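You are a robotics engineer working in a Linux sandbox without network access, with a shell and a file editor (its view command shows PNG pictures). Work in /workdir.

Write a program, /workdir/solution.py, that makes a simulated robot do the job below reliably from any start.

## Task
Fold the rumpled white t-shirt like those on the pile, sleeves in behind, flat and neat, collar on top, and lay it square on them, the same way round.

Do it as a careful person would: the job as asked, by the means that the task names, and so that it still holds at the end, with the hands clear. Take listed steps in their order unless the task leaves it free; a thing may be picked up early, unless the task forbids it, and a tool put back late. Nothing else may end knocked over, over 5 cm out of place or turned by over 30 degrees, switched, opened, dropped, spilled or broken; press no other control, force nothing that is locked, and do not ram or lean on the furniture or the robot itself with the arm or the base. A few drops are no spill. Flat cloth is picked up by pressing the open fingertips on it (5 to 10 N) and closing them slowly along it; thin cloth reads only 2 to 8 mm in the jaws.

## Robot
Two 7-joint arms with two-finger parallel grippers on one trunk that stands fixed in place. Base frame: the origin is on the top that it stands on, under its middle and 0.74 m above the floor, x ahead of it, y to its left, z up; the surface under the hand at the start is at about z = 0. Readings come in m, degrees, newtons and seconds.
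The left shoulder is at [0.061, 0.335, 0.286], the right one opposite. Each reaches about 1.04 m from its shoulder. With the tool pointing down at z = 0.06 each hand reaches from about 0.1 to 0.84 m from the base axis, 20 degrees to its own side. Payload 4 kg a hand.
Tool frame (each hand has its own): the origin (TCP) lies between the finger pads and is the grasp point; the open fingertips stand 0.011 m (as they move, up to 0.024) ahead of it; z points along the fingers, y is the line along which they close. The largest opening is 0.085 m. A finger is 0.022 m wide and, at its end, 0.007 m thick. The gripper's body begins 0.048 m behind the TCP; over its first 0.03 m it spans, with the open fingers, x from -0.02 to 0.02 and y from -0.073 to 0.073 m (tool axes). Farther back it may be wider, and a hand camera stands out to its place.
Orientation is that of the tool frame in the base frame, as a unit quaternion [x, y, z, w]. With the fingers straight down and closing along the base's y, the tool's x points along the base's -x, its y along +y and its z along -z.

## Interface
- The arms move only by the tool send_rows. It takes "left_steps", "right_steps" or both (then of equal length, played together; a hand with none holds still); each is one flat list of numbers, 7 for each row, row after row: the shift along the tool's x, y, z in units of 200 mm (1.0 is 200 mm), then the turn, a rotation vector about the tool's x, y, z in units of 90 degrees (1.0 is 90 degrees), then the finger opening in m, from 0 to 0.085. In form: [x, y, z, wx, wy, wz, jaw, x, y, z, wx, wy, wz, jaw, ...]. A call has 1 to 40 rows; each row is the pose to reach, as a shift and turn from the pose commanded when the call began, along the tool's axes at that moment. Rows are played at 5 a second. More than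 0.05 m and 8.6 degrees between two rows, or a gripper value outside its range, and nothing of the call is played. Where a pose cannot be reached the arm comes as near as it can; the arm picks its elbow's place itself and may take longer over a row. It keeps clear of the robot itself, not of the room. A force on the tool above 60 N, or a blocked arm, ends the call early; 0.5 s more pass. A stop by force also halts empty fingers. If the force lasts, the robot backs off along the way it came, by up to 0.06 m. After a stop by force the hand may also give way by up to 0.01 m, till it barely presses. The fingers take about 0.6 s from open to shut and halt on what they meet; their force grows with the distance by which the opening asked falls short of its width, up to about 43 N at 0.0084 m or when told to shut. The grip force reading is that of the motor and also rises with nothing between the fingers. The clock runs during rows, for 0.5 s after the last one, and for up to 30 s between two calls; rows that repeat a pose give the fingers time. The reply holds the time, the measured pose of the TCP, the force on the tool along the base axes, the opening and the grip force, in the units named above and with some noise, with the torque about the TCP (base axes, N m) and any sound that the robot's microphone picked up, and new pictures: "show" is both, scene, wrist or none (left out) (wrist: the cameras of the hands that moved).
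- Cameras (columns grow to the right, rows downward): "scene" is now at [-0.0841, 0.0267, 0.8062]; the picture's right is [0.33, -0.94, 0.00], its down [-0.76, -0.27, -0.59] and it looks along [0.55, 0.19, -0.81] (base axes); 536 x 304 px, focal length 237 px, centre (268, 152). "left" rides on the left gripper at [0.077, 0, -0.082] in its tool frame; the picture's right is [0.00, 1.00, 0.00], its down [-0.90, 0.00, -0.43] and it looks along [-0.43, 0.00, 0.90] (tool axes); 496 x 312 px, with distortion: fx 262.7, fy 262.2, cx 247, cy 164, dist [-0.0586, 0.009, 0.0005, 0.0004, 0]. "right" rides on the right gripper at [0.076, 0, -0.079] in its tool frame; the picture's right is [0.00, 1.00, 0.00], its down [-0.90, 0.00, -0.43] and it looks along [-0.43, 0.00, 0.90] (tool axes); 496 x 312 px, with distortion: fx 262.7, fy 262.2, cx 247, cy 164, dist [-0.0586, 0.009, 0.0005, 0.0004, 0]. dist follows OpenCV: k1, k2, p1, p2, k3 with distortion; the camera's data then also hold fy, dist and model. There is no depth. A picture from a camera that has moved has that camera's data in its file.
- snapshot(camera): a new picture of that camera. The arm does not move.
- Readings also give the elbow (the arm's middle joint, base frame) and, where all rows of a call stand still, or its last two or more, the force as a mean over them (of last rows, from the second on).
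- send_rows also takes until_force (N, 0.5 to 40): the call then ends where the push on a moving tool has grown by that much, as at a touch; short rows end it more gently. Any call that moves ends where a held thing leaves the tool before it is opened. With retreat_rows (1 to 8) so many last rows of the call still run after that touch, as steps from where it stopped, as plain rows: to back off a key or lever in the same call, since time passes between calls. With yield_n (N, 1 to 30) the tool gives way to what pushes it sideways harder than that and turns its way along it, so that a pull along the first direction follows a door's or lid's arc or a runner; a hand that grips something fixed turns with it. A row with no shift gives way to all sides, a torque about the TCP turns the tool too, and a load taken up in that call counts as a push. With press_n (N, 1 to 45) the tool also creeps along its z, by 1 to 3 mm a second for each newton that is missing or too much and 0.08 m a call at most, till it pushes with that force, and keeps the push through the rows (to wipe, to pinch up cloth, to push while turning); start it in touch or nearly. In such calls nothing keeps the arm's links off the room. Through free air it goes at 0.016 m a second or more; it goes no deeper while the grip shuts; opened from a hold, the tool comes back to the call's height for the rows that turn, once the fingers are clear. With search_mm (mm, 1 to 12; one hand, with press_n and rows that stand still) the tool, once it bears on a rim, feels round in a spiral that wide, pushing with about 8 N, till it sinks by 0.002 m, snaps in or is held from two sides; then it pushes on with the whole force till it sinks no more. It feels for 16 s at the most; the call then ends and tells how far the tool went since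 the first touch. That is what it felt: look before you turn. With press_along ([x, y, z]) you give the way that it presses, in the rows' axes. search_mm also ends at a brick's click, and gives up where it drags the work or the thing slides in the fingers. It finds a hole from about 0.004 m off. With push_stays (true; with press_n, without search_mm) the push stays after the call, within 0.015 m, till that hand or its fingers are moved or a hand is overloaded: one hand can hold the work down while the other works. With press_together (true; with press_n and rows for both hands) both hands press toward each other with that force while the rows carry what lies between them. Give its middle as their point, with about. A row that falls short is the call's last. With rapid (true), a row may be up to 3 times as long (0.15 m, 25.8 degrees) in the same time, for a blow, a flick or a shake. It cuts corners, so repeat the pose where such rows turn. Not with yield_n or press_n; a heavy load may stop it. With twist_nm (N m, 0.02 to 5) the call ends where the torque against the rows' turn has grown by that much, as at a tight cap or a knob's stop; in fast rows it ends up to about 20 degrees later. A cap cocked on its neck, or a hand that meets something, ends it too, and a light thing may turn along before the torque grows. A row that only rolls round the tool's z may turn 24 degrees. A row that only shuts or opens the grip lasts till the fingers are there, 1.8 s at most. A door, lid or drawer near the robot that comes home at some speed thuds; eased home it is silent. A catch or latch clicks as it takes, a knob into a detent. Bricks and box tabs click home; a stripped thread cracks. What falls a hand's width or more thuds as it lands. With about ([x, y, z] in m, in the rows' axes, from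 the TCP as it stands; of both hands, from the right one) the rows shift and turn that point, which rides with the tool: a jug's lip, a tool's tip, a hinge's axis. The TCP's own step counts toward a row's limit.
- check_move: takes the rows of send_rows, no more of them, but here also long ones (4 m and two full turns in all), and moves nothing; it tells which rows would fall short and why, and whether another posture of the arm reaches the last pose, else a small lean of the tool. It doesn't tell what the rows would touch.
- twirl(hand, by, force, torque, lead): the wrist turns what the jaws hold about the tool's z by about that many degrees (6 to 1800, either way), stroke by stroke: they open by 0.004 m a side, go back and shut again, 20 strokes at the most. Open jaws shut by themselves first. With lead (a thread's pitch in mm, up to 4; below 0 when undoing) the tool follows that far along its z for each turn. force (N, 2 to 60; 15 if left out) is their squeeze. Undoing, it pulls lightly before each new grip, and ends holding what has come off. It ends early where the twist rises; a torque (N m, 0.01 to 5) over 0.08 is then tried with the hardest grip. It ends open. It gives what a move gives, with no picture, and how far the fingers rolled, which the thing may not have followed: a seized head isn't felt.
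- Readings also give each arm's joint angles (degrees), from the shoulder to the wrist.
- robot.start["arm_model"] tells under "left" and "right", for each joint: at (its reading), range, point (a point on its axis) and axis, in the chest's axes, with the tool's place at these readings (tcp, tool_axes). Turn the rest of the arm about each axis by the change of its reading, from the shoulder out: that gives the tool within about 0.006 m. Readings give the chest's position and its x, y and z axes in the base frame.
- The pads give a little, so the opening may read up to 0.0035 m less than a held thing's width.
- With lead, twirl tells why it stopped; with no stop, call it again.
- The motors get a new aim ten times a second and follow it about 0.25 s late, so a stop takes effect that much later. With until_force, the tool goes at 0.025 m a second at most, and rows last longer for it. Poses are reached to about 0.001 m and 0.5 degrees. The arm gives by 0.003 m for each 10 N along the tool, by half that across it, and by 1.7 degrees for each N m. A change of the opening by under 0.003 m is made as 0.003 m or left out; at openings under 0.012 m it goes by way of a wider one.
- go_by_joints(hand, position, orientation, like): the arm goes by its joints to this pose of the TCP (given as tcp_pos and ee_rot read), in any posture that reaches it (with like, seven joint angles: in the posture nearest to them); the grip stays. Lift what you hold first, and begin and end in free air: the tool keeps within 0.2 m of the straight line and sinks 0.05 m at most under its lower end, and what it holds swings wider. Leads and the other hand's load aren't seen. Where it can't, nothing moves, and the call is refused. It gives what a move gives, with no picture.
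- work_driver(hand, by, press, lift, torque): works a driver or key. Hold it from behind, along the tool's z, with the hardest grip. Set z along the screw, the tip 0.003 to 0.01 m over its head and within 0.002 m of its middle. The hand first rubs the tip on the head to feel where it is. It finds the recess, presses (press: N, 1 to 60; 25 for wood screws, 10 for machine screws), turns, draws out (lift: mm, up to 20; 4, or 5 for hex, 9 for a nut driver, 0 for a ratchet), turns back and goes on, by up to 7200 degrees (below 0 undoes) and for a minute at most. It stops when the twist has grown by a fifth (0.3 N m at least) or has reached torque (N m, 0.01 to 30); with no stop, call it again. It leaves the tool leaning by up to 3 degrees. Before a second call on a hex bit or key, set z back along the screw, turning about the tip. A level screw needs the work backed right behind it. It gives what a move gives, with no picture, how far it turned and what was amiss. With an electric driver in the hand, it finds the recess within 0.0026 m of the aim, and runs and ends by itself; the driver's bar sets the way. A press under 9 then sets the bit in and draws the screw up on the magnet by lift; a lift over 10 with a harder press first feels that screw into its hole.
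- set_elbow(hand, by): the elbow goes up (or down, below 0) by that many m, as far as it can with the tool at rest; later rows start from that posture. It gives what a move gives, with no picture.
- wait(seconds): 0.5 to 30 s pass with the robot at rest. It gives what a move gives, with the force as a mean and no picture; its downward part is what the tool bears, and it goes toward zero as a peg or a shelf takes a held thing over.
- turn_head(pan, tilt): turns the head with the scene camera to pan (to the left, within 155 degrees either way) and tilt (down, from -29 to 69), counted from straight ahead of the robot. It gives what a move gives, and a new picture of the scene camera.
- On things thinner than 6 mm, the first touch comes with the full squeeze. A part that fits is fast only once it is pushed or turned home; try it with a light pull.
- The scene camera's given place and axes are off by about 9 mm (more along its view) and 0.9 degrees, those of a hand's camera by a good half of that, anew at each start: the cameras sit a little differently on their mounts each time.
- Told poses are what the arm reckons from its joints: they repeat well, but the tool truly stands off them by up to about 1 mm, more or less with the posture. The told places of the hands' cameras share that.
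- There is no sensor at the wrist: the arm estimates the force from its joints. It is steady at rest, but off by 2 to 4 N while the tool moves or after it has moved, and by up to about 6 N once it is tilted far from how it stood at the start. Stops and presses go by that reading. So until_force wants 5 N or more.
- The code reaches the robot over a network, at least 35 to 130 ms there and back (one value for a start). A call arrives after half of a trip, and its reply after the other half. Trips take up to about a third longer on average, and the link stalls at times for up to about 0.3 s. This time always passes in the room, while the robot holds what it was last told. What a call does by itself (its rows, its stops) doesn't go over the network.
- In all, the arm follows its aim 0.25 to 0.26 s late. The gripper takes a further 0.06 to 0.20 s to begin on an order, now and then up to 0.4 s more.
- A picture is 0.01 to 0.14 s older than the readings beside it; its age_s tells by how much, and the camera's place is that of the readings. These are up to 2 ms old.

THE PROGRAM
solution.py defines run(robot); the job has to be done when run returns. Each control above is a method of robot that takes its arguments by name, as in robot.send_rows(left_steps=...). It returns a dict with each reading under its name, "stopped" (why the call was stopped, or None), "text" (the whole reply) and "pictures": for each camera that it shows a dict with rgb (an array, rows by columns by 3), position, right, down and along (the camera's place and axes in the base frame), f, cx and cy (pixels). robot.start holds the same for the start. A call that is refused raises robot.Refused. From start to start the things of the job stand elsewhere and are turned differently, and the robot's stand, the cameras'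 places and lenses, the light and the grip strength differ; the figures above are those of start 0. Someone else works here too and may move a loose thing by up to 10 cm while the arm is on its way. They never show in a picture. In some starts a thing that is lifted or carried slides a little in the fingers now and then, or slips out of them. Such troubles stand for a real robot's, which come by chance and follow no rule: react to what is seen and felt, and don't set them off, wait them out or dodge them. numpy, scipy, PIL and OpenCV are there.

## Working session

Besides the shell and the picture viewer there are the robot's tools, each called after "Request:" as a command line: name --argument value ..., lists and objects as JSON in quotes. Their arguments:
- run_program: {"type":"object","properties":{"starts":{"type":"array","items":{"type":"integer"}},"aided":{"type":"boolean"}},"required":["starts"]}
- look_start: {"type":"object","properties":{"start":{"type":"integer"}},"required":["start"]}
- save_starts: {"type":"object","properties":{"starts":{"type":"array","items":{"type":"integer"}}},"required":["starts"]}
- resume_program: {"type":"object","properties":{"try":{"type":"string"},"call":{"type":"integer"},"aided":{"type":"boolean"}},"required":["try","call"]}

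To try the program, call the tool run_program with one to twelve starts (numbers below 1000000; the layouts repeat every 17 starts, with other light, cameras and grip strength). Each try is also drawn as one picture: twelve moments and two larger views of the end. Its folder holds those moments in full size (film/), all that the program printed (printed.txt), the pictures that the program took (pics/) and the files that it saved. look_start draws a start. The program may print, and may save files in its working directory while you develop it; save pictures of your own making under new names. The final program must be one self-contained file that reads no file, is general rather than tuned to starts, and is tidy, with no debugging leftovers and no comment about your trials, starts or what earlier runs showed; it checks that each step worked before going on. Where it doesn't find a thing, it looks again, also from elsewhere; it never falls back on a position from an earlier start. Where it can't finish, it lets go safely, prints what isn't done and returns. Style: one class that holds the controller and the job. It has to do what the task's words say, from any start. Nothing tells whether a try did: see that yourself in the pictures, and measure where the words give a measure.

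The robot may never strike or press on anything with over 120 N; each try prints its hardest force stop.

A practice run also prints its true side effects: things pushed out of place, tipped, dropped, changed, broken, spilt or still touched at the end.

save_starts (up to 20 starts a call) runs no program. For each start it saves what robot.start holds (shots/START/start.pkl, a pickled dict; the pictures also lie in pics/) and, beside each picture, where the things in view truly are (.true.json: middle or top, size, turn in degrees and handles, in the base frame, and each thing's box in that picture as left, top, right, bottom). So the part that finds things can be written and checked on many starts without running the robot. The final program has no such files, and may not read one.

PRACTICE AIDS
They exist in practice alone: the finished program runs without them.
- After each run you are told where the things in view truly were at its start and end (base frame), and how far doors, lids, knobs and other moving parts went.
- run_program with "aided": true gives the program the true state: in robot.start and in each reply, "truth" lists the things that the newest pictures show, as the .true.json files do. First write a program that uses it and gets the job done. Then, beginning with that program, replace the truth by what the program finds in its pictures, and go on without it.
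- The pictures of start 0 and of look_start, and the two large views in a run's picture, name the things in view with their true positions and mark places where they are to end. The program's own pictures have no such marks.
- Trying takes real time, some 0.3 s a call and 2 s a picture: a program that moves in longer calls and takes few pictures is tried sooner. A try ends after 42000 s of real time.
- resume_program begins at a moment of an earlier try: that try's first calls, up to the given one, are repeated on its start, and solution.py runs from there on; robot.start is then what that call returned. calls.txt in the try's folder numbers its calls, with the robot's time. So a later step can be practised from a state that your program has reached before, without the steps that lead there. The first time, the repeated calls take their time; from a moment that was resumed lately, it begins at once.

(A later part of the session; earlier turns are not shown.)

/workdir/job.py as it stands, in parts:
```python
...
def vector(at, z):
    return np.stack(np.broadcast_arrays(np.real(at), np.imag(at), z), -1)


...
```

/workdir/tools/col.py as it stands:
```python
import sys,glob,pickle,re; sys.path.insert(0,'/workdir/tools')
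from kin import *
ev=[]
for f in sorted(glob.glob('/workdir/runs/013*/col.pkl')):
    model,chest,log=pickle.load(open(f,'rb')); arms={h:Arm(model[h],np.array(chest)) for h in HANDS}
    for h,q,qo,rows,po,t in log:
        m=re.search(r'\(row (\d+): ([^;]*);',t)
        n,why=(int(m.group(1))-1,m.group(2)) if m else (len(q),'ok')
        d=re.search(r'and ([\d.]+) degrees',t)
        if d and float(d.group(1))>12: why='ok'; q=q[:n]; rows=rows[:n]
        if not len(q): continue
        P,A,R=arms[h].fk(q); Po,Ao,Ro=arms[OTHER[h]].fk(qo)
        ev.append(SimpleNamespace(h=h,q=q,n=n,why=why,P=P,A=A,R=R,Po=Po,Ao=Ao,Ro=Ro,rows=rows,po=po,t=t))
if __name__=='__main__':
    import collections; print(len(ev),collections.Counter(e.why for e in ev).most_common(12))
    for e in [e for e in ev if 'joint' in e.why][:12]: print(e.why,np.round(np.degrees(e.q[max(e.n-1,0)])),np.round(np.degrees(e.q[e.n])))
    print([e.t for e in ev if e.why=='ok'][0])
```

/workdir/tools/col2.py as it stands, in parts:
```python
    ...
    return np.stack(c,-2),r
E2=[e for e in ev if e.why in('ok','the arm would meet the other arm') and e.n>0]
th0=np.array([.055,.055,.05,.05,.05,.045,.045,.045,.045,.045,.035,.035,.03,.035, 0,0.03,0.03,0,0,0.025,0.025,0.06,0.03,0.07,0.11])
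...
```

```bash
cd /workdir/tools && cat > col4.py <<'E'
from col import *
np.set_printoptions(precision=3,suppress=True,linewidth=170)
# link, share, side offset, radius
ARM=np.array([[0,0.0,0.0,.075],[0,0.22,0.02,.06],[0,0.5,0,.052],[0,0.78,0.02,.052],[1,0,0.03,.05],[1,0,-0.03,.05],[1,0.3,-0.02,.048],[1,0.62,0,.043],[1,1,0.025,.042],[1,1,-0.025,.042],[2,0.25,0,.045]])
TOOL=np.array([[0,0,-0.16,.045],[0.05,0,-0.16,.035],[0,0,-0.095,.04],[0,0.035,-0.045,.03],[0,-0.035,-0.045,.03],[0,0,0,.025],[0.075,0.02,-0.09,.025],[0.075,-0.02,-0.09,.025]])
th0=np.r_[ARM[:,2:].ravel(),TOOL.ravel()]
def balls(P,A,R,th):
    a=th[:2*len(ARM)].reshape(-1,2); t=th[2*len(ARM):].reshape(-1,4); l=ARM[:,0].astype(int); J=P[...,[1,3,5,7],:]
    ax=np.where((l==0)&(ARM[:,1]<0.4),1,np.where((l==2)|((l==1)&(ARM[:,1]>0.5)),5,3))
    c=J[...,l,:]+ARM[:,1:2]*(J[...,l+1,:]-J[...,l,:])+a[:,:1]*A[...,ax,:]
    return np.concatenate([c,P[...,7:,:]+t[:,:3]@R.swapaxes(-1,-2)],-2),np.r_[a[:,1],t[:,3]]
E2=[e for e in ev if e.why in('ok','the arm would meet the other arm') and e.n>0]
def gap(P,A,R,Po,Ao,Ro,th):
    a,r=balls(P,A,R,th); b,_=balls(Po,Ao,Ro,th)
    g=np.linalg.norm(a[...,:,None,:]-b[...,None,:,:],axis=-1)-r[:,None]-r
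    return g.reshape(*g.shape[:-2],-1)
free=[];hit=[];HE=[]
for e in E2:
    g=gap(e.P,e.A,e.R,e.Po,e.Ao,e.Ro,th0).min(-1); i=g[:e.n].argmin()
    if g[i]<0.08: free.append((e.P[i],e.A[i],e.R[i],e.Po,e.Ao,e.Ro))
    if e.why!='ok': hit.append((e.P[e.n],e.A[e.n],e.R[e.n],e.Po,e.Ao,e.Ro)); HE.append(e)
F,H=([np.array(x) for x in zip(*l)] for l in (free,hit))
def rep(th):
    f,h=gap(*F,th).min(-1),gap(*H,th).min(-1); print('free',len(f),np.percentile(f,[0,1,5,25]),'hit',np.percentile(h,[50,75,95,99,100]))
def res(th,p):
    f,h=gap(*F,th).min(-1),gap(*H,th).min(-1); return np.r_[np.minimum(f,0),1.5*np.maximum(h,0),0.25*(th-p)]
best=None
for sg in ([1,1,1],[1,-1,1],[-1,1,1],[-1,-1,1],[1,1,-1],[-1,1,-1]):
    A2=ARM.copy(); A2[1,2]*=sg[0]; A2[[3,6],2]*=sg[1]; T2=TOOL.copy(); T2[1,0]*=sg[2]; p=np.r_[A2[:,2:].ravel(),T2.ravel()]
    s=optimize.least_squares(res,p,args=(p,),loss='soft_l1',f_scale=0.005,max_nfev=25); print(sg,round(s.cost,4),end=' '); rep(s.x)
    if best is None or s.cost<best.cost: best=s
th=best.x; print(np.c_[ARM[:,:2],th[:2*len(ARM)].reshape(-1,2)]); print(th[2*len(ARM):].reshape(-1,4))
g=gap(*H,th); k=g.argmin(-1); n=len(ARM)+len(TOOL)
for i in np.argsort(-g.min(-1))[:8]: print(round(g[i].min(),3),divmod(int(k[i]),n),HE[i].n,np.degrees(HE[i].q[HE[i].n]).round(),HE[i].t[HE[i].t.find('short by'):][:40])
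E
time python col4.py
```

```text
[1, 1, 1] 0.0094 free 1143 [-0.049 -0.021 -0.007  0.003] hit [-0.007  0.     0.009  0.026  0.156]
[1, -1, 1] 0.0104 free 1143 [-0.075 -0.031 -0.007  0.004] hit [-0.007 -0.     0.009  0.025  0.157]
[-1, 1, 1] 0.01 free 1143 [-0.057 -0.027 -0.007  0.003] hit [-0.006  0.     0.01   0.025  0.156]
[-1, -1, 1] 0.0106 free 1143 [-0.067 -0.03  -0.008  0.004] hit [-0.006  0.     0.01   0.022  0.155]
[1, 1, -1] 0.0113 free 1143 [-0.055 -0.026 -0.01   0.003] hit [-0.007  0.001  0.01   0.023  0.033]
[-1, 1, -1] 0.0099 free 1143 [-0.053 -0.029 -0.007  0.003] hit [-0.007  0.     0.01   0.024  0.151]
[[ 0.     0.     0.002  0.075]
 [ 0.     0.22   0.003  0.021]
 [ 0.     0.5    0.002  0.051]
 [ 0.     0.78   0.018  0.002]
 [ 1.     0.     0.052  0.033]
 [ 1.     0.    -0.075  0.003]
 [ 1.     0.3   -0.057  0.019]
 [ 1.     0.62   0.024  0.032]
 [ 1.     1.     0.016  0.038]
 [ 1.     1.    -0.013  0.041]
 [ 2.     0.25   0.005  0.036]]
[[ 0.007  0.    -0.192  0.04 ]
 [ 0.068  0.031 -0.152  0.013]
 [-0.034 -0.003 -0.097  0.02 ]
 [ 0.004  0.067 -0.034  0.007]
 [ 0.003 -0.06  -0.06   0.015]
 [ 0.017 -0.01   0.005  0.013]
 [ 0.086  0.013 -0.086  0.004]
 [ 0.088 -0.024 -0.102  0.007]]
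0.156 (18, 12) 39 [-19.  -4. -11. 107. -12.  88. 132.] short by 0.0 m and 5.0 degrees; another 
0.032 (12, 9) 5 [45. 29.  3. 63. -3. 83. -4.] short by 0.015 m and 3.0 degrees; no cle
0.029 (9, 7) 37 [ 20.  31. -35.  98.  21.  65.  49.] short by 0.005 m and 2.0 degrees; no cle
0.026 (12, 7) 35 [ 52.  64.  12.  -7. -28. 127. -86.] short by 0.015 m and 3.0 degrees; no cle
0.026 (9, 11) 12 [  33.   29.  -12.   93.   26.   71. -101.] short by 0.003 m and 1.0 degrees; no cle
0.026 (12, 6) 26 [  6.   9. -46.  78.  -7.  93.  90.] short by 0.012 m and 3.0 degrees; no cle
0.025 (6, 7) 25 [ 32.  21. -32. 105.  18.  63. -65.] short by 0.004 m and 0.0 degrees; no cle
0.024 (8, 7) 24 [ 54.  44. -12.  56.  13.  80.  66.] short by 0.017 m and 2.0 degrees; no cle
real	2m54.143s
user	2m36.893s
sys	0m29.555s
```

```bash
cd /workdir/tools && cat > col5.py <<'E'
from col import *
np.set_printoptions(precision=3,suppress=True,linewidth=170)
SH=np.array([0,0.25,0.5,0.75,1,1.25,1.5,1.75,2,2.25,2.45,2.66,2.83,3,2.68]); X=np.array([0]*10+[0.02,0,0,0,0.075])
th0=np.array([.07,.055,.05,.052,.065,.055,.048,.045,.055,.042,.052,.042,.05,.025,.035])
W=np.array([np.interp(SH,range(4),e) for e in np.eye(4)]).T
def balls(P,R): return W@P[...,[1,3,5,7],:]+X[:,None]*R[...,None,:,0]
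def D(P,R,Po,Ro): return np.linalg.norm(balls(P,R)[...,:,None,:]-balls(Po,Ro)[...,None,:,:],axis=-1)
gap=lambda d,r:(d-r[:,None]-r).min((-1,-2))
F=[];H=[]
for e in ev:
    if e.why not in('ok','the arm would meet the other arm') or e.n==0 or 'short by 0.0 m' in e.t: continue
    d=D(e.P,e.R,e.Po,e.Ro); g=gap(d,th0); i=g[:e.n].argmin()
    if g[i]<0.08: F.append(d[i])
    if e.why!='ok': H.append(d[e.n])
F,H=np.array(F),np.array(H)
def rep(r): print('free',np.percentile(gap(F,r),[0,1,5,25]),'hit',np.percentile(gap(H,r),[25,50,75,95,99,100]),r)
rep(th0)
s=optimize.least_squares(lambda r:np.r_[np.minimum(gap(F,r),0),3*np.maximum(gap(H,r),0),0.7*(r-th0)],th0,loss='soft_l1',f_scale=0.01); rep(s.x); r=s.x
B=[e for e in ev if 'body' in e.why and 'short by 0.0 m' not in e.t]
free=np.concatenate([balls(e.P[:e.n],e.R[:e.n])[:,6:] for e in ev if e.n>0 and ('ok' in e.why or 'meet' in e.why)]); hit=np.array([balls(e.P[e.n],e.R[e.n])[6:] for e in B])
def cap(c,a,b):
    t=np.clip(((c-a)@(b-a))/((b-a)@(b-a)),0,1); return np.linalg.norm(c-a-t[...,None]*(b-a),axis=-1)
def sg(c,p):
    g=np.min([cap(c,np.array([p[0],0,0.0]),np.array([p[0],0,0.8]))-p[1],cap(c,np.array([p[2],0,p[3]]),np.array([-0.16,0,p[3]]))-p[4]]+[cap(c,vector(b,0),vector(b,0.28))-0.05 for b in BASE.values()],axis=0)
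    return (g-r[6:]).min(-1)
p0=np.array([-0.16,0.04,0.015,0.09,0.04]); near=free[sg(free,p0)<0.08]
for p in (p0,optimize.least_squares(lambda p:np.r_[np.minimum(sg(near,p),0),5*np.maximum(sg(hit,p),0),0.3*(p-p0)],p0).x): print(p,np.percentile(sg(near,p),[0,1,5,25]),np.sort(sg(hit,p)))
E
python col5.py
```

```text
free [-0.086 -0.071 -0.044 -0.012] hit [-0.033 -0.021 -0.011  0.006  0.019  0.026] [0.07  0.055 0.05  0.052 0.065 0.055 0.048 0.045 0.055 0.042 0.052 0.042 0.05  0.025 0.035]
free [-0.081 -0.053 -0.027 -0.001] hit [-0.023 -0.012 -0.001  0.01   0.023  0.026] [0.089 0.03  0.057 0.013 0.056 0.053 0.044 0.027 0.051 0.048 0.049 0.016 0.045 0.008 0.013]
[-0.16   0.04   0.015  0.09   0.04 ] [-0.021 -0.01   0.011  0.039] [-0.031 -0.029 -0.024 -0.021 -0.02  -0.019 -0.017 -0.016 -0.012 -0.009 -0.009 -0.007 -0.003 -0.002 -0.002 -0.     0.002  0.008  0.01   0.014  0.017  0.022  0.022  0.025
  0.027  0.028  0.03   0.044  0.044  0.068  0.082]
[-0.089  0.003 -0.067  0.155  0.093] [-0.034 -0.016 -0.002  0.027] [-0.034 -0.032 -0.03  -0.03  -0.026 -0.025 -0.023 -0.021 -0.02  -0.02  -0.019 -0.017 -0.016 -0.015 -0.014 -0.012 -0.011 -0.009 -0.008 -0.007 -0.004 -0.003 -0.     0.001
  0.002  0.002  0.002  0.004  0.007  0.01   0.017]
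```

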